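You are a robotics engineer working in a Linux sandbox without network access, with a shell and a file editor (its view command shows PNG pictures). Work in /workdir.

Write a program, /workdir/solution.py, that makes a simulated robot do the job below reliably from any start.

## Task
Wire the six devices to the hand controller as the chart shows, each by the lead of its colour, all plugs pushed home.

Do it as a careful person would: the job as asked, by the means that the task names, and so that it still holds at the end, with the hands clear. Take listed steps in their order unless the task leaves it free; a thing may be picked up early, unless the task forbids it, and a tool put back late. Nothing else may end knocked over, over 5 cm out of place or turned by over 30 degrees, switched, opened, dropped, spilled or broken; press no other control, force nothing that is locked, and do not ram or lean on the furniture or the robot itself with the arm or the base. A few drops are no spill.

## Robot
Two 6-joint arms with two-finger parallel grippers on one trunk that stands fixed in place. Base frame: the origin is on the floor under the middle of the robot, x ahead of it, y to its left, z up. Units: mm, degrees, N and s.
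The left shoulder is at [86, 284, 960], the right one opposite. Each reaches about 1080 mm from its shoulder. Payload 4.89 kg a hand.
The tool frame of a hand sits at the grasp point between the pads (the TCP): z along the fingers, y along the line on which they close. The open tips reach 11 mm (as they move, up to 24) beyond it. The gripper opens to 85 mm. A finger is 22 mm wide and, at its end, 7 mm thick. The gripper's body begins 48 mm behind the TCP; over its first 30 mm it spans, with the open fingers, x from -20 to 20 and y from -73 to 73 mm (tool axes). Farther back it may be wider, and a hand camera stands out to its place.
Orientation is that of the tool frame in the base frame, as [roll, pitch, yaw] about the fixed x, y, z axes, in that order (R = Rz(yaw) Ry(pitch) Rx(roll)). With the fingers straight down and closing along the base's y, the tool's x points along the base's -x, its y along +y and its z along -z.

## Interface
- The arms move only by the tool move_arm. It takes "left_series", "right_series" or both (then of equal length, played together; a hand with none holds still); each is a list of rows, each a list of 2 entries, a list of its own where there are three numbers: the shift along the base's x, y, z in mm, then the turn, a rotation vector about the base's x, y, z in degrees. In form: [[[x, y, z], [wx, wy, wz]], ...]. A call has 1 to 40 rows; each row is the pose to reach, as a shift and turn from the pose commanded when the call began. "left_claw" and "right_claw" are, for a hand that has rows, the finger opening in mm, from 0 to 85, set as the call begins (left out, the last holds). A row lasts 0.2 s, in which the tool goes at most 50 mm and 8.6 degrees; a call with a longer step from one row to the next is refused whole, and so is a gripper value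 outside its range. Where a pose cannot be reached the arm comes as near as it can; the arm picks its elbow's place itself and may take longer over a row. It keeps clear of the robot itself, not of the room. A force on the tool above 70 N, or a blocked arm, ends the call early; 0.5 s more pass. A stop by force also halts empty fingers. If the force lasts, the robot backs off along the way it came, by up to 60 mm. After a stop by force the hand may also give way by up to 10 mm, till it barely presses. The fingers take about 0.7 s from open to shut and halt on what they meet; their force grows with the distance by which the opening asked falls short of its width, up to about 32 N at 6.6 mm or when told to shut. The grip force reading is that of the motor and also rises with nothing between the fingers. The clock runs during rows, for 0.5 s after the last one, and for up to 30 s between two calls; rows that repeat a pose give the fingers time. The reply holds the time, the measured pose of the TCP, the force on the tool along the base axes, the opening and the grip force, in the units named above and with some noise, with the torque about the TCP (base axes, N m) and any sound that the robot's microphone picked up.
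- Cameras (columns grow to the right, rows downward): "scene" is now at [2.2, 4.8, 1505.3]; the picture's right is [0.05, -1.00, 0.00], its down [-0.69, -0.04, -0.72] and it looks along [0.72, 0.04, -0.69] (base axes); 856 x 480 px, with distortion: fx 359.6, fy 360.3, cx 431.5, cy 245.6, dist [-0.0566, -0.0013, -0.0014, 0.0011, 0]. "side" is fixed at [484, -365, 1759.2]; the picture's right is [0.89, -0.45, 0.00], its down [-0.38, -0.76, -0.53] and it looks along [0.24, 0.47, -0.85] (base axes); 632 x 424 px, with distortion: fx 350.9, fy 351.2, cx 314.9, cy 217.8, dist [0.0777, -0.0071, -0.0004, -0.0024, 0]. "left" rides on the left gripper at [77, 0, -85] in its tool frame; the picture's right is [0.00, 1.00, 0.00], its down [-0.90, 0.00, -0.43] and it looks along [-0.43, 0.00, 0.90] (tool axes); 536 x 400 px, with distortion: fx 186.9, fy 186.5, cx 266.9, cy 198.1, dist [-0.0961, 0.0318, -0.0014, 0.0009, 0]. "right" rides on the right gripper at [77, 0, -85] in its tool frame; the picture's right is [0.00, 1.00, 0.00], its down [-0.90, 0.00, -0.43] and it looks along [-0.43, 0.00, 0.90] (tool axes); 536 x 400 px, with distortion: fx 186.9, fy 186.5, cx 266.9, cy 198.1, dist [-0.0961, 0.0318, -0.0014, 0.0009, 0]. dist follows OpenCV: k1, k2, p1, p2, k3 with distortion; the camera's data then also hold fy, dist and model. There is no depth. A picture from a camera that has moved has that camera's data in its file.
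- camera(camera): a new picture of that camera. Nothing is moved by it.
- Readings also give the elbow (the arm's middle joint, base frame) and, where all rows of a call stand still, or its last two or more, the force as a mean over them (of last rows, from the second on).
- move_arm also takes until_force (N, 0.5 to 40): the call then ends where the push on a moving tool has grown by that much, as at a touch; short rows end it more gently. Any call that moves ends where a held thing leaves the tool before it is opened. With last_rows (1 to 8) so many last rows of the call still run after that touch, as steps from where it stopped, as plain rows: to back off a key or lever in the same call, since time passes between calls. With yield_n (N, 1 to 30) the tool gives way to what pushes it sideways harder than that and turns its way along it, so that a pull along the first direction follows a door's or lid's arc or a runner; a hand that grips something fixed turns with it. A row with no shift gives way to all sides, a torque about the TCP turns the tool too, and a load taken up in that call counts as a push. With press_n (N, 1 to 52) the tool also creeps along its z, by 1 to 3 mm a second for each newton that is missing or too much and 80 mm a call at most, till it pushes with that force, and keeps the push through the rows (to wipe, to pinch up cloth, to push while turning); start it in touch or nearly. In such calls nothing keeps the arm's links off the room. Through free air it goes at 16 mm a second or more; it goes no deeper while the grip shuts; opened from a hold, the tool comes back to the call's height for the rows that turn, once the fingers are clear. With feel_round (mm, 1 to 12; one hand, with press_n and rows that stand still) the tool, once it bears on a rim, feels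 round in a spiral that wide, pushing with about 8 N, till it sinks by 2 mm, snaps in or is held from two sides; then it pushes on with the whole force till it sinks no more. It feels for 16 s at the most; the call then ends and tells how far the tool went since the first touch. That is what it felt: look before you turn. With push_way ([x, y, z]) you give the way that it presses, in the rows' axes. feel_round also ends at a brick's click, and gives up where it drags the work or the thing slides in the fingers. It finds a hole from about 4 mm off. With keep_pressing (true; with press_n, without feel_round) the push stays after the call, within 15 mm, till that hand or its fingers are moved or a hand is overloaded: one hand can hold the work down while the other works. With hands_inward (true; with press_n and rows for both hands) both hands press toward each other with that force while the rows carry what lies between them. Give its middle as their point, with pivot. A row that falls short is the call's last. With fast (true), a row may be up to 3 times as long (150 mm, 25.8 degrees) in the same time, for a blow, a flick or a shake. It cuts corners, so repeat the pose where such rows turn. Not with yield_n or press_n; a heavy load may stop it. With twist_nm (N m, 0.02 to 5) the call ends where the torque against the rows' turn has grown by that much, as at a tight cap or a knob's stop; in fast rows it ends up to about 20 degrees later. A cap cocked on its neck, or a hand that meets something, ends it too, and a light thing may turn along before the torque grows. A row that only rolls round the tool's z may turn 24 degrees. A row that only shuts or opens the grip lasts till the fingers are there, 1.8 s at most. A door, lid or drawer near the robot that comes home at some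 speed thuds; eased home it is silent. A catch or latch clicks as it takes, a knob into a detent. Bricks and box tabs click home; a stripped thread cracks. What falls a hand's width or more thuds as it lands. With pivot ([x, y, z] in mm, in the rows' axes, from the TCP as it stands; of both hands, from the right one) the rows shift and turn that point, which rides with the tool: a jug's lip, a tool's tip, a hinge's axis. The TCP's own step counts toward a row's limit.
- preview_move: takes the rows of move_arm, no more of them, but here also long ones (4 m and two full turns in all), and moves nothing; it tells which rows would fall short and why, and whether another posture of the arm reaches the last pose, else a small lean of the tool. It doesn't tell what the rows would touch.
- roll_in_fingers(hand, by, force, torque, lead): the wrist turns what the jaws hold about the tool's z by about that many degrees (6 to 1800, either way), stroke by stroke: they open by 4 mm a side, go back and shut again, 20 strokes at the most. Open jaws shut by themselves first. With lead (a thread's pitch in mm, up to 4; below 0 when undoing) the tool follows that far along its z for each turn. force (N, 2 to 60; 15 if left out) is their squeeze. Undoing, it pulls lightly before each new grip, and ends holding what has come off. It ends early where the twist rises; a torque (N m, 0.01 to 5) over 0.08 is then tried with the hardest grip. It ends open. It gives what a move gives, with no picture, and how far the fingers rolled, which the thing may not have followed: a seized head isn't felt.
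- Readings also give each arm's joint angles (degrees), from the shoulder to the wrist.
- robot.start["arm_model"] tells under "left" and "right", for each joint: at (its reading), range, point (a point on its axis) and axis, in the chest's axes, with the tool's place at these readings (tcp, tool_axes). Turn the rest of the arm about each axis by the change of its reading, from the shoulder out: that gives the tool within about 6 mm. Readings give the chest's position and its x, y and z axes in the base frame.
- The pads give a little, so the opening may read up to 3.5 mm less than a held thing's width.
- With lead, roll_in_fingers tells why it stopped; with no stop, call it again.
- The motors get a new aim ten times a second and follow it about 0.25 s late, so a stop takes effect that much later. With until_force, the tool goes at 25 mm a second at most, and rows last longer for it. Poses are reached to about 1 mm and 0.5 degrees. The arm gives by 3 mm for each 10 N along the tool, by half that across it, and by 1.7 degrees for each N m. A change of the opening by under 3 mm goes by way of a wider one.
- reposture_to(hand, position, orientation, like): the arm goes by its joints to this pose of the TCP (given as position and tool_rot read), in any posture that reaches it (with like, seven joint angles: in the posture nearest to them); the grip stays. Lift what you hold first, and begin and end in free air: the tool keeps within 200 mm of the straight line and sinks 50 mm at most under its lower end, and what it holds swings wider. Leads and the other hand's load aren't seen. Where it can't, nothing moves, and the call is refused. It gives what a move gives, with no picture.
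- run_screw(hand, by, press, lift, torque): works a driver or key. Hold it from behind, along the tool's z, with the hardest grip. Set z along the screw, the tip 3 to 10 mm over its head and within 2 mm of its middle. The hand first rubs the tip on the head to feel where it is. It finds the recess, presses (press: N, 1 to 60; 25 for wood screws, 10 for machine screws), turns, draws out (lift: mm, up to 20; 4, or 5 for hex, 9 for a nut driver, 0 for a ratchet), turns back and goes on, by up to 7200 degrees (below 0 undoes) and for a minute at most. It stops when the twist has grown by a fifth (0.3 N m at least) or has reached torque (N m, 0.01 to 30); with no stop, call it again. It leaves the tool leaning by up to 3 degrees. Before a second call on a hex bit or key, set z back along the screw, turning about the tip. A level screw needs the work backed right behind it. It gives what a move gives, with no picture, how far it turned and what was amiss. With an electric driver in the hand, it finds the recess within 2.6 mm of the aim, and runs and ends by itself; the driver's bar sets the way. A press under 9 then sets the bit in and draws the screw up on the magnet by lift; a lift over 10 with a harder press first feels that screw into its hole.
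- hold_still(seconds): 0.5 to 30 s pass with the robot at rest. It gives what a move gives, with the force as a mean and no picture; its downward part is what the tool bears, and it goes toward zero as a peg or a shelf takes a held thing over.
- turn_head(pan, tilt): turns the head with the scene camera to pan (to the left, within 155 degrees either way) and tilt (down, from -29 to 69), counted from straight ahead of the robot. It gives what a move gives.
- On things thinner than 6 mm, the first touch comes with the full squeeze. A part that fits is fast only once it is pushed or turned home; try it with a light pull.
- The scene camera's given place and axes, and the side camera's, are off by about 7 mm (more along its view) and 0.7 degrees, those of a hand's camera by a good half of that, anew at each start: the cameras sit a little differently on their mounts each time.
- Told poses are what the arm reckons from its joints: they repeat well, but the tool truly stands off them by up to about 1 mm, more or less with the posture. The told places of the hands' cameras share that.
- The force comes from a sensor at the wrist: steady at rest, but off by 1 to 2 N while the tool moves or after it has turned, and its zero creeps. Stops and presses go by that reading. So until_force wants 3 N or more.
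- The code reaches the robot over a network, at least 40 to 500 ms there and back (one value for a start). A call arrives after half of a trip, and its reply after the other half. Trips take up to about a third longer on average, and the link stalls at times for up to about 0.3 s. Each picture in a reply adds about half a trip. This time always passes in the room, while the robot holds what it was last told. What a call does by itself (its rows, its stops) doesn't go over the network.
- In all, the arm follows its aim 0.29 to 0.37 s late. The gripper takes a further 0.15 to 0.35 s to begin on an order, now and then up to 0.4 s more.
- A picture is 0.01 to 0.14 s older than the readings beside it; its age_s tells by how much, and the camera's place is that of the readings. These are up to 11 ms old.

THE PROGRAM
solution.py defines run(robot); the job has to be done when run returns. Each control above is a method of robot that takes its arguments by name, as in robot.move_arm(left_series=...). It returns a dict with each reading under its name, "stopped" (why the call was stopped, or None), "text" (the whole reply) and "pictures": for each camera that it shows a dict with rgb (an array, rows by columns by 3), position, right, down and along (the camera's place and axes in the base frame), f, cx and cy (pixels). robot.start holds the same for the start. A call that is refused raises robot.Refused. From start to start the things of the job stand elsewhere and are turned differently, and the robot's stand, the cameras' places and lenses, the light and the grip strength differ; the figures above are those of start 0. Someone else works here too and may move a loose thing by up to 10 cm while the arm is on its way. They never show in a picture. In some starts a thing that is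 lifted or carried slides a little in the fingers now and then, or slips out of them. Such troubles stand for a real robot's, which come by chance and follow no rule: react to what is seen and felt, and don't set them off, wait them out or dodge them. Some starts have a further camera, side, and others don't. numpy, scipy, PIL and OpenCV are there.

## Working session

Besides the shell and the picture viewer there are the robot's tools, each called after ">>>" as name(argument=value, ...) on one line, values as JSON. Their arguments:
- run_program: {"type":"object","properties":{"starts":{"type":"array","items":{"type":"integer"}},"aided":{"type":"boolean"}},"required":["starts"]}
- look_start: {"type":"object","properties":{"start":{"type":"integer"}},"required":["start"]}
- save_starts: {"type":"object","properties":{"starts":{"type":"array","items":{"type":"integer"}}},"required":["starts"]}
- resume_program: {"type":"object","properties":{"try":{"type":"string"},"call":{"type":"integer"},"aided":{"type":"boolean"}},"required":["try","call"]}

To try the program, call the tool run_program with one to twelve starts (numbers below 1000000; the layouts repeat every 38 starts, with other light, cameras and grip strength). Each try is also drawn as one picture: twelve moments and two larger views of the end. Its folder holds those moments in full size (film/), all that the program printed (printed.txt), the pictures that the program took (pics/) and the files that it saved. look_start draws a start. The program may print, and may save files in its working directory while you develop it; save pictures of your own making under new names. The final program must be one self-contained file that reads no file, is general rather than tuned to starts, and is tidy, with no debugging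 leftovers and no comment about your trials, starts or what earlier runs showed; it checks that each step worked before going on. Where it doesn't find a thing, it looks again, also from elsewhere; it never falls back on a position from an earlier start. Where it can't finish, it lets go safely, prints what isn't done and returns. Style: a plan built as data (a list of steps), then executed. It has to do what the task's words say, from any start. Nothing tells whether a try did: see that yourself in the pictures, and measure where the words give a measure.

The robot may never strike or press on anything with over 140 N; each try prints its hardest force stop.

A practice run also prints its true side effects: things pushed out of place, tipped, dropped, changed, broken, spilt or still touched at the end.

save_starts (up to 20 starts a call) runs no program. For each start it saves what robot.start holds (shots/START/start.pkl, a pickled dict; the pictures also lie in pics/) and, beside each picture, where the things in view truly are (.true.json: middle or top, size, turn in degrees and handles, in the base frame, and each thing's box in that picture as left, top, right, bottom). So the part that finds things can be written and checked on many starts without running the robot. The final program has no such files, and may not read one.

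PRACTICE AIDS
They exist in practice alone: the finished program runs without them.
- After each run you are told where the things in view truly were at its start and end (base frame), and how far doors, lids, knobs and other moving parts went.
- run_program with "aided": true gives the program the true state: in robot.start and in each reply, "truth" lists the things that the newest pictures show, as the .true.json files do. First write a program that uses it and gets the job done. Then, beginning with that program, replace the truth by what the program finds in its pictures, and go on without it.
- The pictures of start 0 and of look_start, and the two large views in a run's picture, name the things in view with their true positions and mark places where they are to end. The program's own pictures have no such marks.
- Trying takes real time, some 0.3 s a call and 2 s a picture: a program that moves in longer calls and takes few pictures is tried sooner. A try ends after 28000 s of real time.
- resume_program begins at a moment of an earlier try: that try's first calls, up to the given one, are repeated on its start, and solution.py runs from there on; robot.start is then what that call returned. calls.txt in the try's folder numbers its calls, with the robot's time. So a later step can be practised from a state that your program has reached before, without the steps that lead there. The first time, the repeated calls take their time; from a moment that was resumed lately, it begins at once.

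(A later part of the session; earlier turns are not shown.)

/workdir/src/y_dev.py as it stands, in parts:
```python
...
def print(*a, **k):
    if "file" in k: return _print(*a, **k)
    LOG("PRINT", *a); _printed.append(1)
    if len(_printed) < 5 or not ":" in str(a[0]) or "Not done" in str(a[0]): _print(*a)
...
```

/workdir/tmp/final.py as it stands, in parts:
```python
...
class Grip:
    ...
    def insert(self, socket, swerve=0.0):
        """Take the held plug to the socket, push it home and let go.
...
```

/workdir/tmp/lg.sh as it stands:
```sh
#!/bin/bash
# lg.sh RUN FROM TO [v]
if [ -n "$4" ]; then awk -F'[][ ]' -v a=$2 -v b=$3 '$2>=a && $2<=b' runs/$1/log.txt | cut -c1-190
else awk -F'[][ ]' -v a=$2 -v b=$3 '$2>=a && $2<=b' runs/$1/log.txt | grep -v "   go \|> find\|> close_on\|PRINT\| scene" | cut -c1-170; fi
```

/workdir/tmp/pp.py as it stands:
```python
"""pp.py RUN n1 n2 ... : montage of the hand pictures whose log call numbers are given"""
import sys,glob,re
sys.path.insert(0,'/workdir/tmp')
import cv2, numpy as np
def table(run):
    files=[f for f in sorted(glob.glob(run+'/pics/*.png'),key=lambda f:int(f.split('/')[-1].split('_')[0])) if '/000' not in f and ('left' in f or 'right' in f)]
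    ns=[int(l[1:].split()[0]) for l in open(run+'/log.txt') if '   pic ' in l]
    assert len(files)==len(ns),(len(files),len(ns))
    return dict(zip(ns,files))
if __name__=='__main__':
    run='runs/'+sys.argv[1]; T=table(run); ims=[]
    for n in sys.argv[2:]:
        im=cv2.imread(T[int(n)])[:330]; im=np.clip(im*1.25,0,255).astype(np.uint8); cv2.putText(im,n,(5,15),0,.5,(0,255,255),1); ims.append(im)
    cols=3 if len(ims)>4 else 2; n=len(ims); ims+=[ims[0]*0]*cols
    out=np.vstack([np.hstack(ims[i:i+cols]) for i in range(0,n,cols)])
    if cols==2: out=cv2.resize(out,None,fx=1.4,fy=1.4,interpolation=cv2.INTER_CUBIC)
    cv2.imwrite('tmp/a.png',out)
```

>>> run_program(starts=[35,36,37,43,44,48,50,59,63,69,55,40], aided=true)

```text
start 35: the program ran to its end; ended at 863 s after 367 calls; force stops 0; side effects: none; picture: runs/024_start35/film.png
truly, at the start (base frame, mm): yellow lead middle [829.0, -352.0, 743.0]; yellow plug middle [921.0, -342.0, 746.0], turned -110.0 degrees; yellow plug middle [961.0, -392.0, 746.0], turned -110.0 degrees; blue lead middle [652.0, 284.0, 742.0]; blue plug middle [742.0, 282.0, 747.0], turned -79.0 degrees; blue plug middle [789.0, 326.0, 747.0], turned -79.0 degrees; white lead middle [657.0, 407.0, 742.0]; white plug middle [744.0, 422.0, 745.0], turned -67.0 degrees; white plug middle [781.0, 475.0, 745.0], turned -67.0 degrees; black lead middle [618.0, -278.0, 741.0]; black plug middle [704.0, -256.0, 745.0], turned -88.0 degrees; black plug middle [759.0, -288.0, 745.0], turned -88.0 degrees; green lead middle [714.0, 367.0, 742.0]; green plug middle [805.0, 367.0, 746.0], turned -78.0 degrees; green plug middle [851.0, 412.0, 746.0], turned -78.0 degrees; red lead middle [784.0, -420.0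, 742.0]
truly, at the end (base frame, mm): yellow lead middle [717.0, 110.0, 784.0]; yellow plug middle [777.0, 23.0, 772.0], turned -90.0 degrees; yellow plug middle [841.0, 190.0, 825.0], turned -90.0 degrees; blue lead middle [703.0, 133.0, 773.0]; blue plug middle [777.0, 115.0, 772.0], turned -90.0 degrees; blue plug middle [840.0, 114.0, 825.0], turned -90.0 degrees; white lead middle [701.0, -2.0, 774.0]; white plug middle [774.0, -69.0, 772.0], turned -90.0 degrees; white plug middle [838.0, 38.0, 826.0], turned -90.0 degrees; black lead middle [702.0, 4.0, 773.0]; black plug middle [775.0, 69.0, 772.0], turned -90.0 degrees; black plug middle [838.0, -38.0, 825.0], turned -90.0 degrees; green lead middle [706.0, -88.0, 773.0]; green plug middle [777.0, -115.0, 772.0], turned -90.0 degrees; green plug middle [841.0, -114.0, 825.0], turned -90.0 degrees; red lead middle [706.0, -116.0, 772.0]
the yellow lead to RING LIGHT: something is in the way of the fingers at the yellow plug
the yellow lead to RING LIGHT: something is in the way of the fingers at the yellow plug
All twelve plugs are home.
clock 862.8 calls 367

start 36: the program ran to its end; ended at 921 s after 378 calls; force stops 0; side effects: none; picture: runs/024_start36/film.png
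truly, at the start (base frame, mm): yellow lead middle [835.0, -402.0, 742.0]; yellow plug middle [924.0, -387.0, 746.0], turned -93.0 degrees; yellow plug middle [977.0, -425.0, 746.0], turned -93.0 degrees; blue lead middle [888.0, 352.0, 743.0]; blue plug middle [970.0, 314.0, 747.0], turned -103.0 degrees; blue plug middle [1031.0, 335.0, 747.0], turned -103.0 degrees; white lead middle [771.0, 438.0, 742.0]; white plug middle [858.0, 426.0, 745.0], turned -85.0 degrees; white plug middle [910.0, 465.0, 745.0], turned -85.0 degrees; black lead middle [678.0, -325.0, 742.0]; black plug middle [751.0, -275.0, 745.0], turned -68.0 degrees; black plug middle [814.0, -286.0, 745.0], turned -68.0 degrees; green lead middle [833.0, 398.0, 743.0]; green plug middle [920.0, 377.0, 746.0], turned -95.0 degrees; green plug middle [978.0, 407.0, 746.0], turned -95.0 degrees; red lead middle [790.0, -467.0, 742.0]
truly, at the end (base frame, mm): yellow lead middle [764.0, 114.0, 782.0]; yellow plug middle [827.0, 23.0, 772.0], turned -90.0 degrees; yellow plug middle [891.0, 190.0, 825.0], turned -90.0 degrees; blue lead middle [750.0, 130.0, 782.0]; blue plug middle [827.0, 115.0, 772.0], turned -90.0 degrees; blue plug middle [890.0, 114.0, 825.0], turned 90.0 degrees; white lead middle [752.0, -1.0, 775.0]; white plug middle [824.0, -69.0, 772.0], turned -90.0 degrees; white plug middle [888.0, 37.0, 826.0], turned -90.0 degrees; black lead middle [751.0, 5.0, 775.0]; black plug middle [824.0, 69.0, 772.0], turned -90.0 degrees; black plug middle [888.0, -38.0, 825.0], turned -90.0 degrees; green lead middle [752.0, -105.0, 771.0]; green plug middle [827.0, -115.0, 772.0], turned -90.0 degrees; green plug middle [891.0, -114.0, 825.0], turned -90.0 degrees; red lead middle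 [755.0, -114.0, 776.0]
PALM CAMERA: the plug did not go home in PALM CAMERA
All twelve plugs are home.
clock 921.2 calls 378

start 37: the program ran to its end; ended at 822 s after 347 calls; force stops 0; side effects: none; picture: runs/024_start37/film.png
truly, at the start (base frame, mm): yellow lead middle [749.0, -374.0, 742.0]; yellow plug middle [836.0, -350.0, 746.0], turned -87.0 degrees; yellow plug middle [892.0, -381.0, 746.0], turned -87.0 degrees; blue lead middle [688.0, 291.0, 743.0]; blue plug middle [752.0, 227.0, 747.0], turned -123.0 degrees; blue plug middle [816.0, 226.0, 747.0], turned -123.0 degrees; white lead middle [774.0, 466.0, 742.0]; white plug middle [836.0, 402.0, 745.0], turned -123.0 degrees; white plug middle [900.0, 401.0, 745.0], turned -123.0 degrees; black lead middle [621.0, -286.0, 742.0]; black plug middle [709.0, -289.0, 745.0], turned -105.0 degrees; black plug middle [754.0, -336.0, 745.0], turned -105.0 degrees; green lead middle [781.0, 330.0, 742.0]; green plug middle [870.0, 310.0, 746.0], turned -90.0 degrees; green plug middle [925.0, 344.0, 746.0], turned -90.0 degrees; red lead middle [843.0, -460.0, 742.0]
truly, at the end (base frame, mm): yellow lead middle [719.0, 63.0, 777.0]; yellow plug middle [777.0, -27.0, 772.0], turned -90.0 degrees; yellow plug middle [841.0, 140.0, 825.0], turned -90.0 degrees; blue lead middle [704.0, 87.0, 772.0]; blue plug middle [777.0, 64.0, 772.0], turned -90.0 degrees; blue plug middle [841.0, 63.0, 825.0], turned -90.0 degrees; white lead middle [701.0, -53.0, 775.0]; white plug middle [774.0, -120.0, 772.0], turned -90.0 degrees; white plug middle [838.0, -12.0, 826.0], turned -90.0 degrees; black lead middle [701.0, -45.0, 775.0]; black plug middle [774.0, 19.0, 772.0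], turned -90.0 degrees; black plug middle [838.0, -88.0, 826.0], turned -90.0 degrees; green lead middle [707.0, -138.0, 769.0]; green plug middle [777.0, -165.0, 772.0], turned -90.0 degrees; green plug middle [841.0, -164.0, 825.0], turned -90.0 degrees; red lead middle [706.0, -164.0, 775.0]
RING LIGHT: the plug did not go home in RING LIGHT
All twelve plugs are home.
clock 822.2 calls 347

start 43: the program ran to its end; ended at 825 s after 326 calls; force stops 0; side effects: none; picture: runs/024_start43/film.png
truly, at the start (base frame, mm): yellow lead middle [876.0, -400.0, 744.0]; yellow plug middle [954.0, -361.0, 746.0], turned -68.0 degrees; yellow plug middle [1018.0, -372.0, 746.0], turned -68.0 degrees; blue lead middle [751.0, 345.0, 743.0]; blue plug middle [832.0, 304.0, 747.0], turned -104.0 degrees; blue plug middle [893.0, 324.0, 747.0], turned -104.0 degrees; white lead middle [771.0, 439.0, 744.0]; white plug middle [863.0, 426.0, 746.0], turned -84.0 degrees; white plug middle [906.0, 467.0, 745.0], turned -93.0 degrees; black lead middle [867.0, -368.0, 742.0]; black plug middle [929.0, -300.0, 745.0], turned -52.0 degrees; black plug middle [986.0, -297.0, 745.0], turned -52.0 degrees; green lead middle [752.0, 417.0, 744.0]; green plug middle [828.0, 370.0, 746.0], turned -107.0 degrees; green plug middle [894.0, 388.0, 746.0], turned -108.0 degrees; red lead middle [817.0, -472.0, 742.0]
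truly, at the end (base frame, mm): yellow lead middle [767.0, 112.0, 779.0]; yellow plug middle [827.0, 23.0, 772.0], turned -90.0 degrees; yellow plug middle [891.0, 190.0, 825.0], turned -90.0 degrees; blue lead middle [753.0, 134.0, 773.0]; blue plug middle [827.0, 114.0, 772.0], turned -90.0 degrees; blue plug middle [891.0, 113.0, 825.0], turned -90.0 degrees; white lead middle [762.0, 20.0, 778.0]; white plug middle [888.0, 38.0, 826.0], turned 89.0 degrees; white plug middle [824.0, -69.0, 772.0], turned 90.0 degrees; black lead middle [751.0, 5.0, 775.0]; black plug middle [825.0, 69.0, 772.0], turned -90.0 degrees; black plug middle [888.0, -38.0, 826.0], turned -90.0 degrees; green lead middle [761.0, -97.0, 768.0]; green plug middle [827.0, -115.0, 772.0], turned -90.0 degrees; green plug middle [891.0, -114.0, 825.0], turned -90.0 degrees; red lead middle [756.0, -109.0, 774.0]
All twelve plugs are home.
clock 824.7 calls 326

start 44: the program ran to its end; ended at 810 s after 319 calls; force stops 0; side effects: none; picture: runs/024_start44/film.png
truly, at the start (base frame, mm): yellow lead middle [730.0, -427.0, 745.0]; yellow plug middle [800.0, -367.0, 746.0], turned -62.0 degrees; yellow plug middle [862.0, -372.0, 746.0], turned -59.0 degrees; blue lead middle [716.0, 345.0, 743.0]; blue plug middle [791.0, 295.0, 747.0], turned -112.0 degrees; blue plug middle [854.0, 306.0, 747.0], turned -112.0 degrees; white lead middle [668.0, 490.0, 742.0]; white plug middle [745.0, 447.0, 745.0], turned -106.0 degrees; white plug middle [807.0, 464.0, 745.0], turned -106.0 degrees; black lead middle [821.0, -338.0, 742.0]; black plug middle [907.0, -318.0, 745.0], turned -90.0 degrees; black plug middle [962.0, -353.0, 745.0], turned -90.0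 degrees; green lead middle [689.0, 418.0, 742.0]; green plug middle [766.0, 370.0, 746.0], turned -110.0 degrees; green plug middle [829.0, 383.0, 746.0], turned -110.0 degrees; red lead middle [703.0, -425.0, 743.0]
truly, at the end (base frame, mm): yellow lead middle [719.0, 114.0, 777.0]; yellow plug middle [777.0, 23.0, 772.0], turned -90.0 degrees; yellow plug middle [841.0, 190.0, 825.0], turned -90.0 degrees; blue lead middle [704.0, 136.0, 772.0]; blue plug middle [777.0, 114.0, 772.0], turned -90.0 degrees; blue plug middle [841.0, 113.0, 825.0], turned -90.0 degrees; white lead middle [701.0, -2.0, 774.0]; white plug middle [774.0, -69.0, 771.0], turned -90.0 degrees; white plug middle [838.0, 37.0, 826.0], turned -90.0 degrees; black lead middle [701.0, 6.0, 774.0]; black plug middle [775.0, 69.0, 772.0], turned -90.0 degrees; black plug middle [838.0, -38.0, 825.0], turned -90.0 degrees; green lead middle [706.0, -87.0, 773.0]; green plug middle [777.0, -115.0, 772.0], turned -90.0 degrees; green plug middle [841.0, -114.0, 825.0], turned -90.0 degrees; red lead middle [707.0, -117.0, 772.0]
All twelve plugs are home.
clock 809.7 calls 319

start 48: the program ran to its end; ended at 948 s after 401 calls; force stops 0; side effects: none; picture: runs/024_start48/film.png
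truly, at the start (base frame, mm): yellow lead middle [871.0, -360.0, 742.0]; yellow plug middle [964.0, -357.0, 746.0], turned -108.0 degrees; yellow plug middle [1005.0, -407.0, 746.0], turned -108.0 degrees; blue lead middle [673.0, 222.0, 742.0]; blue plug middle [763.0, 227.0, 747.0], turned -75.0 degrees; blue plug middle [807.0, 274.0, 747.0], turned -75.0 degrees; white lead middle [799.0, 478.0, 742.0]; white plug middle [858.0, 412.0, 745.0], turned -125.0 degrees; white plug middle [922.0, 408.0, 745.0], turned -125.0 degrees; black lead middle [636.0, -310.0, 742.0]; black plug middle [722.0, -289.0, 745.0], turned -89.0 degrees; black plug middle [777.0, -322.0, 745.0], turned -89.0 degrees; green lead middle [817.0, 377.0, 742.0]; green plug middle [897.0, 334.0, 746.0], turned -106.0 degrees; green plug middle [959.0, 352.0, 746.0], turned -106.0 degrees; red lead middle [812.0, -427.0, 742.0]
truly, at the end (base frame, mm): yellow lead middle [719.0, 64.0, 777.0]; yellow plug middle [777.0, -27.0, 772.0], turned -90.0 degrees; yellow plug middle [841.0, 140.0, 825.0], turned -90.0 degrees; blue lead middle [704.0, 87.0, 772.0]; blue plug middle [777.0, 65.0, 772.0], turned -90.0 degrees; blue plug middle [841.0, 63.0, 825.0], turned -90.0 degrees; white lead middle [702.0, -52.0, 774.0]; white plug middle [774.0, -120.0, 772.0], turned -90.0 degrees; white plug middle [838.0, -12.0, 826.0], turned -90.0 degrees; black lead middle [701.0, -45.0, 773.0]; black plug middle [775.0, 19.0, 772.0], turned -90.0 degrees; black plug middle [838.0, -88.0, 825.0], turned -90.0 degrees; green lead middle [707.0, -135.0, 773.0]; green plug middle [777.0, -165.0, 772.0], turned -90.0 degrees; green plug middle [841.0, -164.0, 825.0], turned -90.0 degrees; red lead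 middle [706.0, -166.0, 772.0]
the yellow lead to RING LIGHT: something is in the way of the fingers at the yellow plug
the yellow lead to RING LIGHT: something is in the way of the fingers at the yellow plug
the yellow lead to RING LIGHT: something is in the way of the fingers at the yellow plug
the yellow lead to RING LIGHT: something is in the way of the fingers at the yellow plug
All twelve plugs are home.
clock 948.1 calls 401

start 50: the program ran to its end; ended at 800 s after 325 calls; force stops 0; side effects: none; picture: runs/024_start50/film.png
truly, at the start (base frame, mm): yellow lead middle [675.0, -509.0, 742.0]; yellow plug middle [750.0, -458.0, 746.0], turned -69.0 degrees; yellow plug middle [814.0, -470.0, 746.0], turned -69.0 degrees; blue lead middle [708.0, 268.0, 743.0]; blue plug middle [772.0, 208.0, 747.0], turned -120.0 degrees; blue plug middle [837.0, 203.0, 747.0], turned -124.0 degrees; white lead middle [678.0, 313.0, 745.0]; white plug middle [764.0, 325.0, 746.0], turned -63.0 degrees; white plug middle [802.0, 386.0, 745.0], turned -69.0 degrees; black lead middle [806.0, -388.0, 742.0]; black plug middle [895.0, -390.0, 745.0], turned -104.0 degrees; black plug middle [939.0, -437.0, 745.0], turned -104.0 degrees; green lead middle [716.0, 280.0, 745.0]; green plug middle [805.0, 263.0, 747.0], turned -86.0 degrees; green plug middle [860.0, 297.0, 746.0], turned -88.0 degrees; red lead middle [730.0, -639.0, 742.0]
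truly, at the end (base frame, mm): yellow lead middle [707.0, 15.0, 783.0]; yellow plug middle [777.0, -77.0, 772.0], turned -90.0 degrees; yellow plug middle [841.0, 90.0, 825.0], turned -94.0 degrees; blue lead middle [703.0, 35.0, 773.0]; blue plug middle [776.0, 15.0, 772.0], turned -90.0 degrees; blue plug middle [840.0, 13.0, 825.0], turned -90.0 degrees; white lead middle [701.0, -103.0, 775.0]; white plug middle [774.0, -170.0, 772.0], turned -90.0 degrees; white plug middle [838.0, -63.0, 826.0], turned -90.0 degrees; black lead middle [725.0, -121.0, 777.0]; black plug middle [838.0, -138.0, 827.0], turned -90.0 degrees; black plug middle [774.0, -31.0, 772.0], turned -90.0 degrees; green lead middle [710.0, -199.0, 768.0]; green plug middle [777.0, -215.0, 772.0], turned -90.0 degrees; green plug middle [841.0, -214.0, 825.0], turned -90.0 degrees; red lead middle [706.0, -209.0, 775.0]
All twelve plugs are home.
clock 800.2 calls 325

start 59: the program did not end by itself; ended at 1186 s after 521 calls; force stops 0; side effects: the physics blew up; hc yellow lead is still touched; hc blue lead is still touched; hc white lead is still touched; hc black lead is still touched; hc red lead is still touched; picture: runs/024_start59/film.png
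truly, at the start (base frame, mm): yellow lead middle [874.0, -423.0, 742.0]; yellow plug middle [956.0, -381.0, 746.0], turned -123.0 degrees; yellow plug middle [984.0, -440.0, 746.0], turned -123.0 degrees; blue lead middle [724.0, 113.0, 743.0]; blue plug middle [806.0, 148.0, 747.0], turned -54.0 degrees; blue plug middle [831.0, 208.0, 747.0], turned -54.0 degrees; white lead middle [683.0, 328.0, 742.0]; white plug middle [771.0, 340.0, 745.0], turned -70.0 degrees; white plug middle [810.0, 391.0, 745.0], turned -70.0 degrees; black lead middle [735.0, -352.0, 742.0]; black plug middle [824.0, -350.0, 745.0], turned -102.0 degrees; black plug middle [870.0, -394.0, 745.0], turned -102.0 degrees; green lead middle [883.0, 317.0, 742.0]; green plug middle [969.0, 289.0, 746.0], turned -96.0 degrees; green plug middle [1027.0, 317.0, 746.0], turned -96.0 degrees; red lead middle [725.0, -555.0, 742.0]
checking the sockets: the grip on the blue plug reads 0.0 mm

start 63: the program ran to its end; ended at 775 s after 323 calls; force stops 0; side effects: none; picture: runs/024_start63/film.png
truly, at the start (base frame, mm): yellow lead middle [810.0, -431.0, 745.0]; yellow plug middle [900.0, -418.0, 746.0], turned -93.0 degrees; yellow plug middle [951.0, -454.0, 746.0], turned -90.0 degrees; blue lead middle [797.0, 232.0, 743.0]; blue plug middle [887.0, 227.0, 747.0], turned -81.0 degrees; blue plug middle [936.0, 269.0, 747.0], turned -81.0 degrees; white lead middle [666.0, 423.0, 742.0]; white plug middle [754.0, 416.0, 745.0], turned -82.0 degrees; white plug middle [804.0, 457.0, 745.0], turned -82.0 degrees; black lead middle [813.0, -404.0, 743.0]; black plug middle [885.0, -358.0, 745.0], turned -78.0 degrees; black plug middle [954.0, -374.0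, 745.0], turned -71.0 degrees; green lead middle [763.0, 300.0, 742.0]; green plug middle [852.0, 316.0, 746.0], turned -67.0 degrees; green plug middle [889.0, 369.0, 746.0], turned -67.0 degrees; red lead middle [803.0, -501.0, 742.0]
truly, at the end (base frame, mm): yellow lead middle [720.0, 62.0, 775.0]; yellow plug middle [777.0, -27.0, 772.0], turned -90.0 degrees; yellow plug middle [841.0, 140.0, 825.0], turned -90.0 degrees; blue lead middle [720.0, 90.0, 770.0]; blue plug middle [841.0, 63.0, 825.0], turned -90.0 degrees; blue plug middle [777.0, 64.0, 772.0], turned -90.0 degrees; white lead middle [702.0, -52.0, 774.0]; white plug middle [774.0, -120.0, 772.0], turned -90.0 degrees; white plug middle [838.0, -13.0, 826.0], turned -90.0 degrees; black lead middle [701.0, -45.0, 774.0]; black plug middle [775.0, 19.0, 772.0], turned -90.0 degrees; black plug middle [838.0, -88.0, 825.0], turned -90.0 degrees; green lead middle [706.0, -136.0, 773.0]; green plug middle [777.0, -165.0, 772.0], turned -90.0 degrees; green plug middle [841.0, -164.0, 825.0], turned -90.0 degrees; red lead middle [707.0, -169.0, 774.0]
All twelve plugs are home.
clock 774.9 calls 323

start 69: the program ran to its end; ended at 836 s after 338 calls; force stops 0; side effects: none; picture: runs/024_start69/film.png
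truly, at the start (base frame, mm): yellow lead middle [601.0, -298.0, 740.0]; yellow plug middle [690.0, -279.0, 746.0], turned -91.0 degrees; yellow plug middle [744.0, -312.0, 746.0], turned -89.0 degrees; blue lead middle [689.0, 158.0, 743.0]; blue plug middle [773.0, 190.0, 747.0], turned -57.0 degrees; blue plug middle [800.0, 248.0, 747.0], turned -57.0 degrees; white lead middle [750.0, 381.0, 742.0]; white plug middle [837.0, 399.0, 745.0], turned -65.0 degrees; white plug middle [872.0, 453.0, 745.0], turned -65.0 degrees; black lead middle [763.0, -345.0, 742.0]; black plug middle [848.0, -320.0, 745.0], turned -85.0 degrees; black plug middle [904.0, -352.0, 745.0], turned -88.0 degrees; green lead middle [841.0, 214.0, 748.0]; green plug middle [933.0, 227.0, 746.0], turned -54.0 degrees; green plug middle [958.0, 287.0, 746.0], turned -54.0 degrees; red lead middle [823.0, -497.0, 742.0]
truly, at the end (base frame, mm): yellow lead middle [707.0, 68.0, 782.0]; yellow plug middle [777.0, -27.0, 772.0], turned -90.0 degrees; yellow plug middle [841.0, 140.0, 825.0], turned 90.0 degrees; blue lead middle [746.0, 109.0, 767.0]; blue plug middle [840.0, 65.0, 825.0], turned -93.0 degrees; blue plug middle [777.0, 64.0, 772.0], turned -90.0 degrees; white lead middle [701.0, -55.0, 773.0]; white plug middle [774.0, -120.0, 772.0], turned -90.0 degrees; white plug middle [838.0, -13.0, 825.0], turned -90.0 degrees; black lead middle [701.0, -44.0, 777.0]; black plug middle [774.0, 19.0, 772.0], turned -90.0 degrees; black plug middle [838.0, -88.0, 826.0], turned -90.0 degrees; green lead middle [728.0, -130.0, 766.0]; green plug middle [841.0, -164.0, 825.0], turned -90.0 degrees; green plug middle [777.0, -165.0, 772.0], turned -90.0 degrees; red lead middle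 [707.0, -165.0, 773.0]
the white lead to PALM CAMERA: the white plug slipped out
All twelve plugs are home.
clock 835.6 calls 338

start 55: the program ran to its end; ended at 882 s after 344 calls; force stops 0; side effects: none; picture: runs/024_start55/film.png
truly, at the start (base frame, mm): yellow lead middle [759.0, -329.0, 744.0]; yellow plug middle [851.0, -329.0, 746.0], turned -117.0 degrees; yellow plug middle [885.0, -384.0, 746.0], turned -117.0 degrees; blue lead middle [771.0, 241.0, 743.0]; blue plug middle [861.0, 249.0, 747.0], turned -72.0 degrees; blue plug middle [903.0, 299.0, 747.0], turned -72.0 degrees; white lead middle [628.0, 460.0, 742.0]; white plug middle [692.0, 399.0, 745.0], turned -121.0 degrees; white plug middle [756.0, 400.0, 745.0], turned -121.0 degrees; black lead middle [653.0, -257.0, 742.0]; black plug middle [740.0, -272.0, 745.0], turned -113.0 degrees; black plug middle [777.0, -325.0, 745.0], turned -113.0 degrees; green lead middle [642.0, 348.0, 742.0]; green plug middle [724.0, 311.0, 746.0], turned -102.0 degrees; green plug middle [785.0, 333.0, 746.0], turned -102.0 degrees; red lead middle [761.0, -471.0, 742.0]
truly, at the end (base frame, mm): yellow lead middle [768.0, 32.0, 797.0]; yellow plug middle [841.0, 140.0, 825.0], turned -90.0 degrees; yellow plug middle [777.0, -27.0, 772.0], turned -90.0 degrees; blue lead middle [796.0, 14.0, 809.0]; blue plug middle [841.0, 63.0, 825.0], turned -90.0 degrees; blue plug middle [777.0, 64.0, 772.0], turned -90.0 degrees; white lead middle [701.0, -52.0, 775.0]; white plug middle [774.0, -120.0, 772.0], turned -90.0 degrees; white plug middle [837.0, -10.0, 826.0], turned -97.0 degrees; black lead middle [702.0, -58.0, 780.0]; black plug middle [774.0, 19.0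, 772.0], turned -90.0 degrees; black plug middle [838.0, -88.0, 825.0], turned -90.0 degrees; green lead middle [710.0, -135.0, 767.0]; green plug middle [777.0, -165.0, 772.0], turned -90.0 degrees; green plug middle [841.0, -164.0, 825.0], turned -90.0 degrees; red lead middle [706.0, -166.0, 773.0]
the black lead to WRIST: the right hand was stopped: stopped in row 6 (right hand): the held thing left the tool; the commanded pose is now the measured one
All twelve plugs are home.
clock 881.8 calls 344

start 40: the program ran to its end; ended at 788 s after 329 calls; force stops 0; side effects: none; picture: runs/024_start40/film.png
truly, at the start (base frame, mm): yellow lead middle [835.0, -452.0, 743.0]; yellow plug middle [914.0, -410.0, 746.0], turned -77.0 degrees; yellow plug middle [977.0, -428.0, 746.0], turned -75.0 degrees; blue lead middle [673.0, 220.0, 742.0]; blue plug middle [763.0, 219.0, 747.0], turned -78.0 degrees; blue plug middle [810.0, 264.0, 747.0], turned -78.0 degrees; white lead middle [702.0, 397.0, 742.0]; white plug middle [782.0, 360.0, 745.0], turned -102.0 degrees; white plug middle [843.0, 382.0, 745.0], turned -102.0 degrees; black lead middle [803.0, -371.0, 742.0]; black plug middle [874.0, -318.0, 745.0], turned -67.0 degrees; black plug middle [938.0, -328.0, 745.0], turned -67.0 degrees; green lead middle [753.0, 324.0, 742.0]; green plug middle [842.0, 305.0, 746.0], turned -89.0 degrees; green plug middle [897.0, 340.0, 746.0], turned -89.0 degrees; red lead middle [798.0, -482.0, 743.0]
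truly, at the end (base frame, mm): yellow lead middle [721.0, 64.0, 777.0]; yellow plug middle [777.0, -27.0, 772.0], turned -90.0 degrees; yellow plug middle [841.0, 140.0, 825.0], turned -90.0 degrees; blue lead middle [704.0, 87.0, 772.0]; blue plug middle [776.0, 65.0, 772.0], turned -90.0 degrees; blue plug middle [841.0, 64.0, 825.0], turned -90.0 degrees; white lead middle [702.0, -52.0, 774.0]; white plug middle [774.0, -119.0, 772.0], turned -90.0 degrees; white plug middle [838.0, -12.0, 826.0], turned -90.0 degrees; black lead middle [701.0, -45.0, 774.0]; black plug middle [774.0, 19.0, 772.0], turned -90.0 degrees; black plug middle [838.0, -88.0, 825.0], turned -90.0 degrees; green lead middle [706.0, -136.0, 773.0]; green plug middle [777.0, -165.0, 772.0], turned -90.0 degrees; green plug middle [841.0, -164.0, 825.0], turned -90.0 degrees; red lead middle [707.0, -167.0, 772.0]
All twelve plugs are home.
clock 787.4 calls 329
```

```bash
cd /workdir; tmp/lg.sh 024_start59 52 530 | grep -v "pic \|true \|< examine\|< close_on\|is_fast" | cut -c1-150 | head -150
```

```text
[053 93] < find [<green [127.0, 389.2, 6.0] y-5 s0.91>, <green [184.7, 417.3, 6.0] y-6 s0.87>]
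[053 93] > examine <left l26 c1.5> <green [127.0, 389.2, 6.0] y-5 s0.91>
[058 103] > hoist <left l26 c1.5> <green [-15.0, -115.0, 32.0] y0 s0.00> [-85.0, 160.0, 0.0]
[064 139] > insert <left l26 c1.5> TOUCH 0
[073 159] == fill TOUCH READER 0
[076 163] < find [<green [-83.8, 231.2, 6.0] y81 s0.88>]
[077 167] > examine <right l20 c1.5> <green [-83.8, 231.2, 6.0] y81 s0.88>
[082 179] > insert <right l20 c4.9> TOUCH READER 0
[094 206] == fill FORCE 0
[098 215] < find [<blue [-34.9, 247.1, 7.0] y37 s0.92>, <blue [-10.0, 307.0, 7.0] y35 s0.91>]
[098 215] > examine <left l20 c1.5> <blue [-34.9, 247.1, 7.0] y37 s0.92>
[103 226] > hoist <left l20 c1.4> <blue [-15.0, 115.0, 32.0] y0 s0.00> [-85.0, 390.0, 0.0]
[109 261] > insert <left l20 c1.4> FORCE 0
[118 281] == fill FORCE SENSOR 0
[121 285] < find [<blue [-93.9, 388.3, 7.0] y75 s0.92>]
[121 285] > examine <left l20 c1.5> <blue [-93.9, 388.3, 7.0] y75 s0.92>
[126 297] > insert <left l20 c1.8> FORCE SENSOR 0
[136 321] == fill LIGHT 0
[140 331] < find [<yellow [115.1, -278.8, 6.0] y-32 s0.89>, <yellow [142.7, -337.3, 6.0] y-34 s0.91>]
[140 331] > examine <right l20 c1.5> <yellow [142.7, -337.3, 6.0] y-34 s0.91>
[145 341] > hoist <right l20 c1.6> <yellow [-15.0, 23.0, 32.0] y0 s0.00> [-85.0, -252.0, 0.0]
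[150 376] > insert <right l20 c1.6> LIGHT 0
[159 396] == fill RING LIGHT 0
[162 400] < find [<yellow [-65.0, -292.4, 6.0] y-139 s0.91>]
[162 400] > examine <right l20 c1.5> <yellow [-65.0, -292.4, 6.0] y-139 s0.91>
[168 415] > insert <right l20 c3.5> RING LIGHT 0
[181 444] == fill POWER 0
[184 450] < find [<red [-25.9, -456.2, 6.5] y-13 s0.88>, <red [18.8, -502.4, 6.5] y-14 s0.90>]
[184 450] > examine <right l20 c1.5> <red [-25.9, -456.2, 6.5] y-13 s0.88>
[189 461] > hoist <right l20 c1.9> <red [-15.0, -23.0, 32.0] y0 s0.00> [-85.0, -298.0, 0.0]
[194 495] > insert <right l20 c1.9> POWER 0
[203 514] == fill POWER SUPPLY 0
[206 519] < find [<red [-74.3, -301.9, 6.5] y-75 s0.86>]
[206 519] > examine <right l20 c1.5> <red [-74.3, -301.9, 6.5] y-75 s0.86>
[211 531] > insert <right l20 c1.5> POWER SUPPLY 0
[221 555] == fill WRIST 0
[224 558] < find [<black [-17.4, -249.6, 5.5] y-14 s0.81>, <black [34.8, -295.1, 5.5] y-11 s0.80>]
[224 558] > examine <right l20 c1.5> <black [34.8, -295.1, 5.5] y-11 s0.80>
[229 569] > hoist <right l20 c2.2> <black [-15.0, 69.0, 32.0] y0 s0.00> [-85.0, -206.0, 0.0]
[234 603] > insert <right l20 c2.2> WRIST 0
[243 622] == fill PALM 0
[247 630] < find [<white [-67.6, 440.5, 5.5] y21 s0.86>, <white [-29.1, 490.9, 5.5] y21 s0.91>]
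[247 630] > examine <left l20 c1.5> <white [-67.6, 440.5, 5.5] y21 s0.86>
[252 641] > hoist <left l20 c1.9> <white [-15.0, -69.0, 32.0] y0 s0.00> [-85.0, 206.0, 0.0]
[258 677] > insert <left l20 c1.9> PALM 0
[267 696] == fill PALM CAMERA 0
[270 701] < find [<white [-94.1, 214.0, 5.5] y70 s0.91>]
[270 701] > examine <left l20 c1.5> <white [-94.1, 214.0, 5.5] y70 s0.91>
[275 713] > insert <left l20 c1.8> PALM CAMERA 0
[287 755] == fill WRIST CAMERA 0
[291 764] < find [<black [-132.0, -256.2, 5.5] y-96 s0.86>]
[291 764] > examine <right l20 c1.5> <black [-132.0, -256.2, 5.5] y-96 s0.86>
[296 777] > insert <right l20 c1.5> WRIST CAMERA 0
[319 821]    gap FORCE 14.75
[319 821]    gap FORCE SENSOR 0.5
[319 821]    gap RING LIGHT 2.0
[319 821]    gap WRIST -0.5
[321 823]    gap FORCE -0.0
[321 823]    gap FORCE SENSOR 0.5
[321 823]    gap LIGHT 0.5
[321 823]    gap PALM CAMERA -0.0
[321 823]    gap POWER -0.0
[321 823]    gap WRIST -0.0
[321 823]    gap WRIST CAMERA -0.25
[324 832]    gap LIGHT 0.5
[324 832]    gap PALM 1.0
[324 832]    gap PALM CAMERA 0.5
[324 832]    gap POWER 0.25
[324 832]    gap TOUCH 0.25
[324 832]    gap TOUCH READER 1.75
[324 832]    gap WRIST CAMERA 0.75
[326 834]    gap PALM 0.75
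[326 834]    gap POWER SUPPLY 1.0
[326 834]    gap TOUCH -0.0
[326 834]    gap TOUCH READER 0.75
[326 834] > grip_seated  FORCE 7.375
[331 849] < grip_seated <left l20 c2.1>
[347 874]    gap PALM 0.5
[347 874]    gap POWER SUPPLY 0.75
[347 874]    gap TOUCH -0.5
[347 874]    gap TOUCH READER 1.0
[349 876]    gap LIGHT 0.25
[349 876]    gap PALM 1.0
[349 876]    gap PALM CAMERA 0.5
[349 876]    gap POWER -0.0
[349 876]    gap TOUCH 0.25
[349 876]    gap TOUCH READER 1.75
[349 876]    gap WRIST CAMERA 1.25
[352 885]    gap FORCE -0.0
[352 885]    gap FORCE SENSOR 1.0
[352 885]    gap LIGHT 0.75
[352 885]    gap PALM CAMERA 0.75
[352 885]    gap POWER 0.25
[352 885]    gap WRIST -0.25
[352 885]    gap WRIST CAMERA 0.5
[354 888]    gap FORCE 14.5
[354 888]    gap FORCE SENSOR -0.0
[354 888]    gap RING LIGHT 0.5
[354 888]    gap WRIST -0.25
[354 888] > grip_seated  FORCE 7.25
[358 897] < grip_seated <left l20 c1.8>
[374 921]    gap PALM 0.75
[374 921]    gap POWER SUPPLY 1.0
[374 921]    gap TOUCH -0.25
[374 921]    gap TOUCH READER 0.75
[376 924]    gap LIGHT 0.75
[376 924]    gap PALM 0.75
[376 924]    gap PALM CAMERA 0.5
[376 924]    gap POWER 0.5
[376 924]    gap TOUCH 0.5
[376 924]    gap TOUCH READER 1.5
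[376 924]    gap WRIST CAMERA 0.75
[379 933]    gap FORCE -0.25
[379 933]    gap FORCE SENSOR 0.75
[379 933]    gap LIGHT 0.75
[379 933]    gap PALM CAMERA 0.5
[379 933]    gap POWER -0.0
[379 933]    gap WRIST -0.0
[379 933]    gap WRIST CAMERA 0.5
[381 935]    gap FORCE 16.0
[381 935]    gap FORCE SENSOR 0.5
[381 935]    gap RING LIGHT 0.75
[381 935]    gap WRIST -0.75
[381 935] > grip_seated  FORCE 7.875
[385 944] < grip_seated <left l20 c1.5>
[401 969]    gap PALM 0.5
[401 969]    gap POWER SUPPLY 1.25
[401 969]    gap TOUCH -0.25
[401 969]    gap TOUCH READER 1.5
[403 971]    gap LIGHT -0.0
[403 971]    gap PALM 0.5
[403 971]    gap PALM CAMERA 0.25
[403 971]    gap POWER -0.25
[403 971]    gap TOUCH 0.25
[403 971]    gap TOUCH READER 1.25
[403 971]    gap WRIST CAMERA 0.5
[406 980]    gap FORCE -0.0
[406 980]    gap FORCE SENSOR 1.0
[406 980]    gap LIGHT 1.0
[406 980]    gap PALM CAMERA 0.25
[406 980]    gap POWER 0.25
[406 980]    gap WRIST -0.0
[406 980]    gap WRIST CAMERA 0.25
[409 984]    gap FORCE 13.75
[409 984]    gap FORCE SENSOR -0.0
[409 984]    gap RING LIGHT 0.5
[409 984]    gap WRIST -0.75
[409 984] > grip_seated  FORCE 6.875
[413 994] < grip_seated <left l20 c1.8>
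[429 1018]    gap PALM 0.5
```

View /workdir/runs/024_start59/film.png

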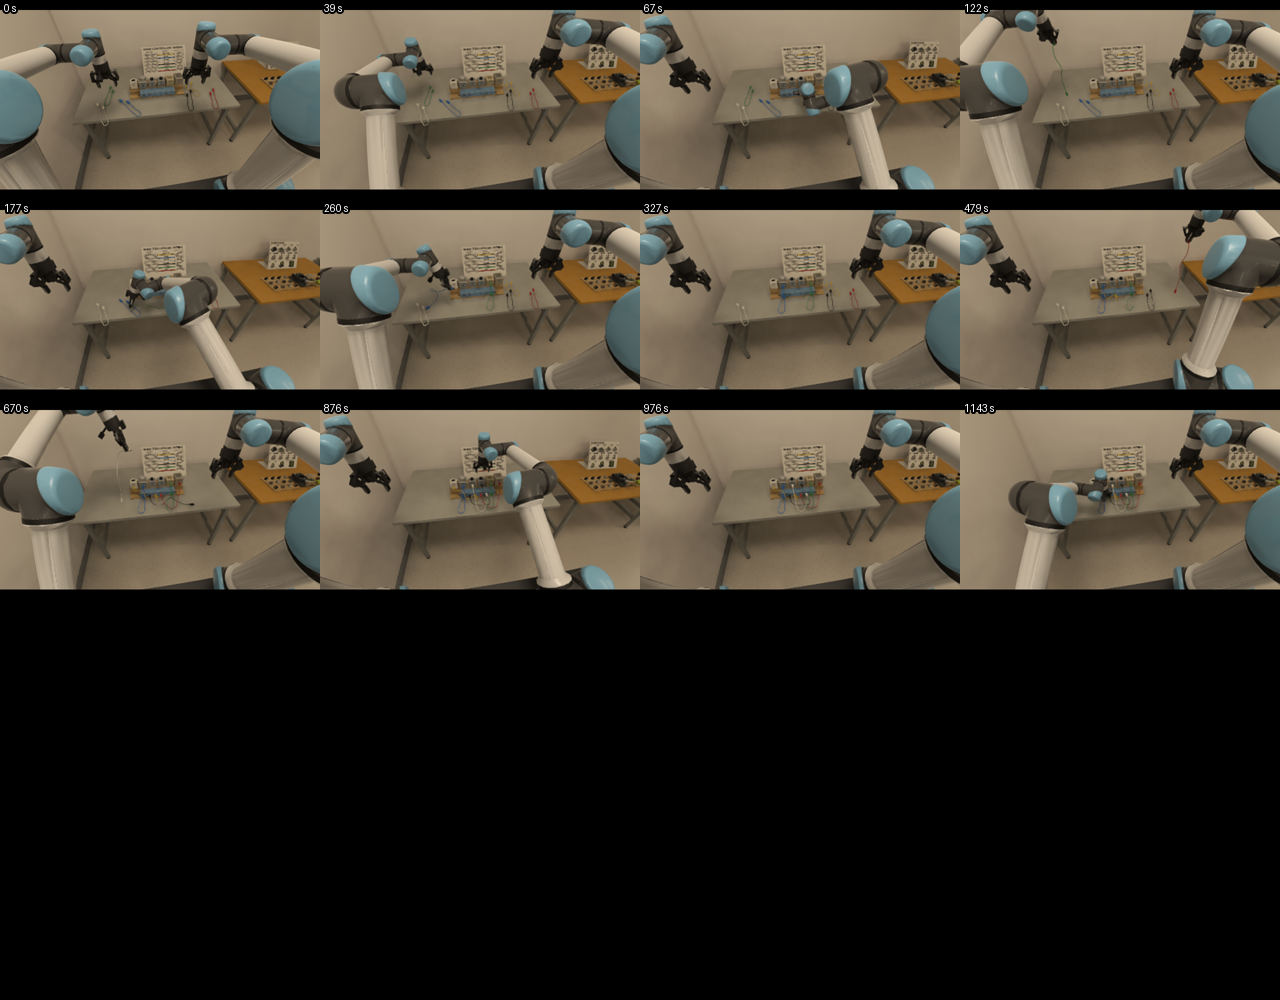

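```bash
cd /workdir && tmp/lg.sh 024_start59 326 335 v | cut -c1-170;  tmp/lg.sh 024_start59 486 530 v | grep -v gap | cut -c1-190; python - <<'EOF'
import sys; sys.path.insert(0,'tmp')
import cv2,numpy as np
from pp import table
T=table('runs/024_start59'); ns=[319,321,sorted(T)[-2],sorted(T)[-1]]
print(ns)
ims=[cv2.resize(cv2.imread(T[n])[0:200,130:410],None,fx=2.5,fy=2.5,interpolation=cv2.INTER_CUBIC) for n in ns]
cv2.imwrite('tmp/a.png',np.clip(np.vstack([np.hstack(ims[:2]),np.hstack(ims[2:])])*1.25,0,255).astype(np.uint8))
EOF
grep -h "gap " runs/024_*/log.txt | awk '{print $NF}' | sort -n | uniq -c | tr '\n' ';'; grep -c grip_seated runs/024_*/log.txt
```

```text
[326 834]    pic right <[85.7, -150.5, 175.5] y-0 l10> w 85.1
[326 834]    gap PALM 0.75
[326 834]    gap POWER SUPPLY 1.0
[326 834]    gap TOUCH -0.0
[326 834]    gap TOUCH READER 0.75
[326 834] > grip_seated  FORCE 7.375
[328 843] > close_on <left l20 c1.5> <blue [-22.4, 115.0, 32.0] y0 s0.00>
[330 847]    go l <[-23.7, 114.9, 30.7] y-0 l20> F [-0.1, -0.1, -0.5] w 30.4 {'until_force': 7} 
[331 849]    go l <[-24.6, 114.8, 30.8] y-0 l20> F [-2.6, 0.0, -0.7] w 16.0 {'claw': 0} 
[331 849] < close_on <left l20 c2.1>
[331 849] < grip_seated <left l20 c2.1>
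[332 851]    go l <[-24.4, 114.9, 31.0] y0 l19> F [-2.1, 0.9, 0.7] w 16.0 {'until_force': 17.0} the force on the tool ch
[333 853]    go l <[-24.3, 114.9, 31.0] y0 l20> F [-0.2, 0.0, 0.4] w 29.1 {'claw': 29.0} 
[488 1123]    pic left <[38.9, 74.9, 174.8] y0 l10> w 85.1
[490 1126]    pic left <[78.0, 153.2, 174.8] y-0 l10> w 85.1
[490 1126] > grip_seated  FORCE 13.25
[491 1128] > close_on <left l20 c1.5> <blue [-28.2, 115.0, 32.0] y0 s0.00>
[493 1133]    go l <[-29.0, 114.9, 30.4] y0 l20> F [-0.2, -0.1, -0.1] w 30.4 {'until_force': 7} 
[494 1139]    go l <[-30.8, 113.9, 30.7] y-0 l20> F [-5.1, -1.6, 1.5] w 16.6 {'claw': 0} 
[494 1139] < close_on <left l20 c1.9>
[494 1139] < grip_seated <left l20 c1.9>
[495 1141]    go l <[-31.3, 114.5, 30.5] y-0 l20> F [-8.7, -0.9, 4.3] w 16.0 {'until_force': 17.0} the force on the tool ch
[496 1143]    go l <[-32.1, 114.8, 30.7] y-0 l19> F [0.2, -0.2, -0.4] w 29.1 {'claw': 29.0} 
[500 1148]    pic left <[-7.9, 130.7, 139.3] y0 l31> w 84.8
[500 1148]       true blue [-15.3, 115.8, 31.6] -0.1
[504 1157]    pic right <[-9.6, -0.1, 140.0] y-0 l30> w 85.1
[504 1157]       true yellow [-15.0, 24.8, 30.9] 0.2
[507 1161]    pic right <[-10.5, -129.6, 140.1] y0 l30> w 85.1
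[507 1161]       true green [-14.6, -113.2, 30.9] 0.2
[510 1164]    pic right <[84.8, -149.7, 174.8] y0 l10> w 85.1
[512 1166]    pic right <[85.4, -50.3, 175.1] y-0 l10> w 85.1
[515 1175]    pic left <[39.7, 75.0, 175.2] y0 l10> w 84.8
[517 1178]    pic left <[77.1, 153.2, 175.0] y-0 l10> w 84.8
[517 1178] > grip_seated  FORCE 7.5
[518 1180] > close_on <left l20 c1.5> <blue [-22.5, 115.0, 32.0] y0 s0.00>
[520 1185]    go l <[-23.6, 114.9, 31.0] y-0 l20> F [-0.0, -0.2, -0.2] w 30.1 {'until_force': 7} 
[521 1186]    go l <[-1760.9, -592.7, 481.9] y-12 l14 t-42> F [-9571787.9, -27989173.0, 32891416.9] w 0.0 {'claw': 0} stopped in row 1: the si heard: pop, snap, snap, snap, snap, snap, snap,
[521 1186] !! close_on the grip on the blue plug reads 0.0 mm
[521 1186] PRINT checking the sockets: the grip on the blue plug reads 0.0 mm
[521 1186] > let_go 
[319, 321, 515, 517]
      1 -1.0;     16 -0.75;     25 -0.5;     52 -0.25;     69 -0.0;     61 0.25;     65 0.5;     49 0.75;     33 1.0;     19 1.25;     13 1.5;      4 1.75;      1 2.0;      1 11.5;      1 12.25;      1 13.75;      1 14.0;      1 14.5;      1 14.75;      2 15.0;      1 15.75;      1 16.0;runs/024_start35/log.txt:0
runs/024_start36/log.txt:0
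runs/024_start37/log.txt:0
runs/024_start40/log.txt:0
runs/024_start43/log.txt:0
runs/024_start44/log.txt:0
runs/024_start48/log.txt:2
runs/024_start50/log.txt:0
runs/024_start55/log.txt:0
runs/024_start59/log.txt:15
runs/024_start63/log.txt:0
runs/024_start69/log.txt:0
```

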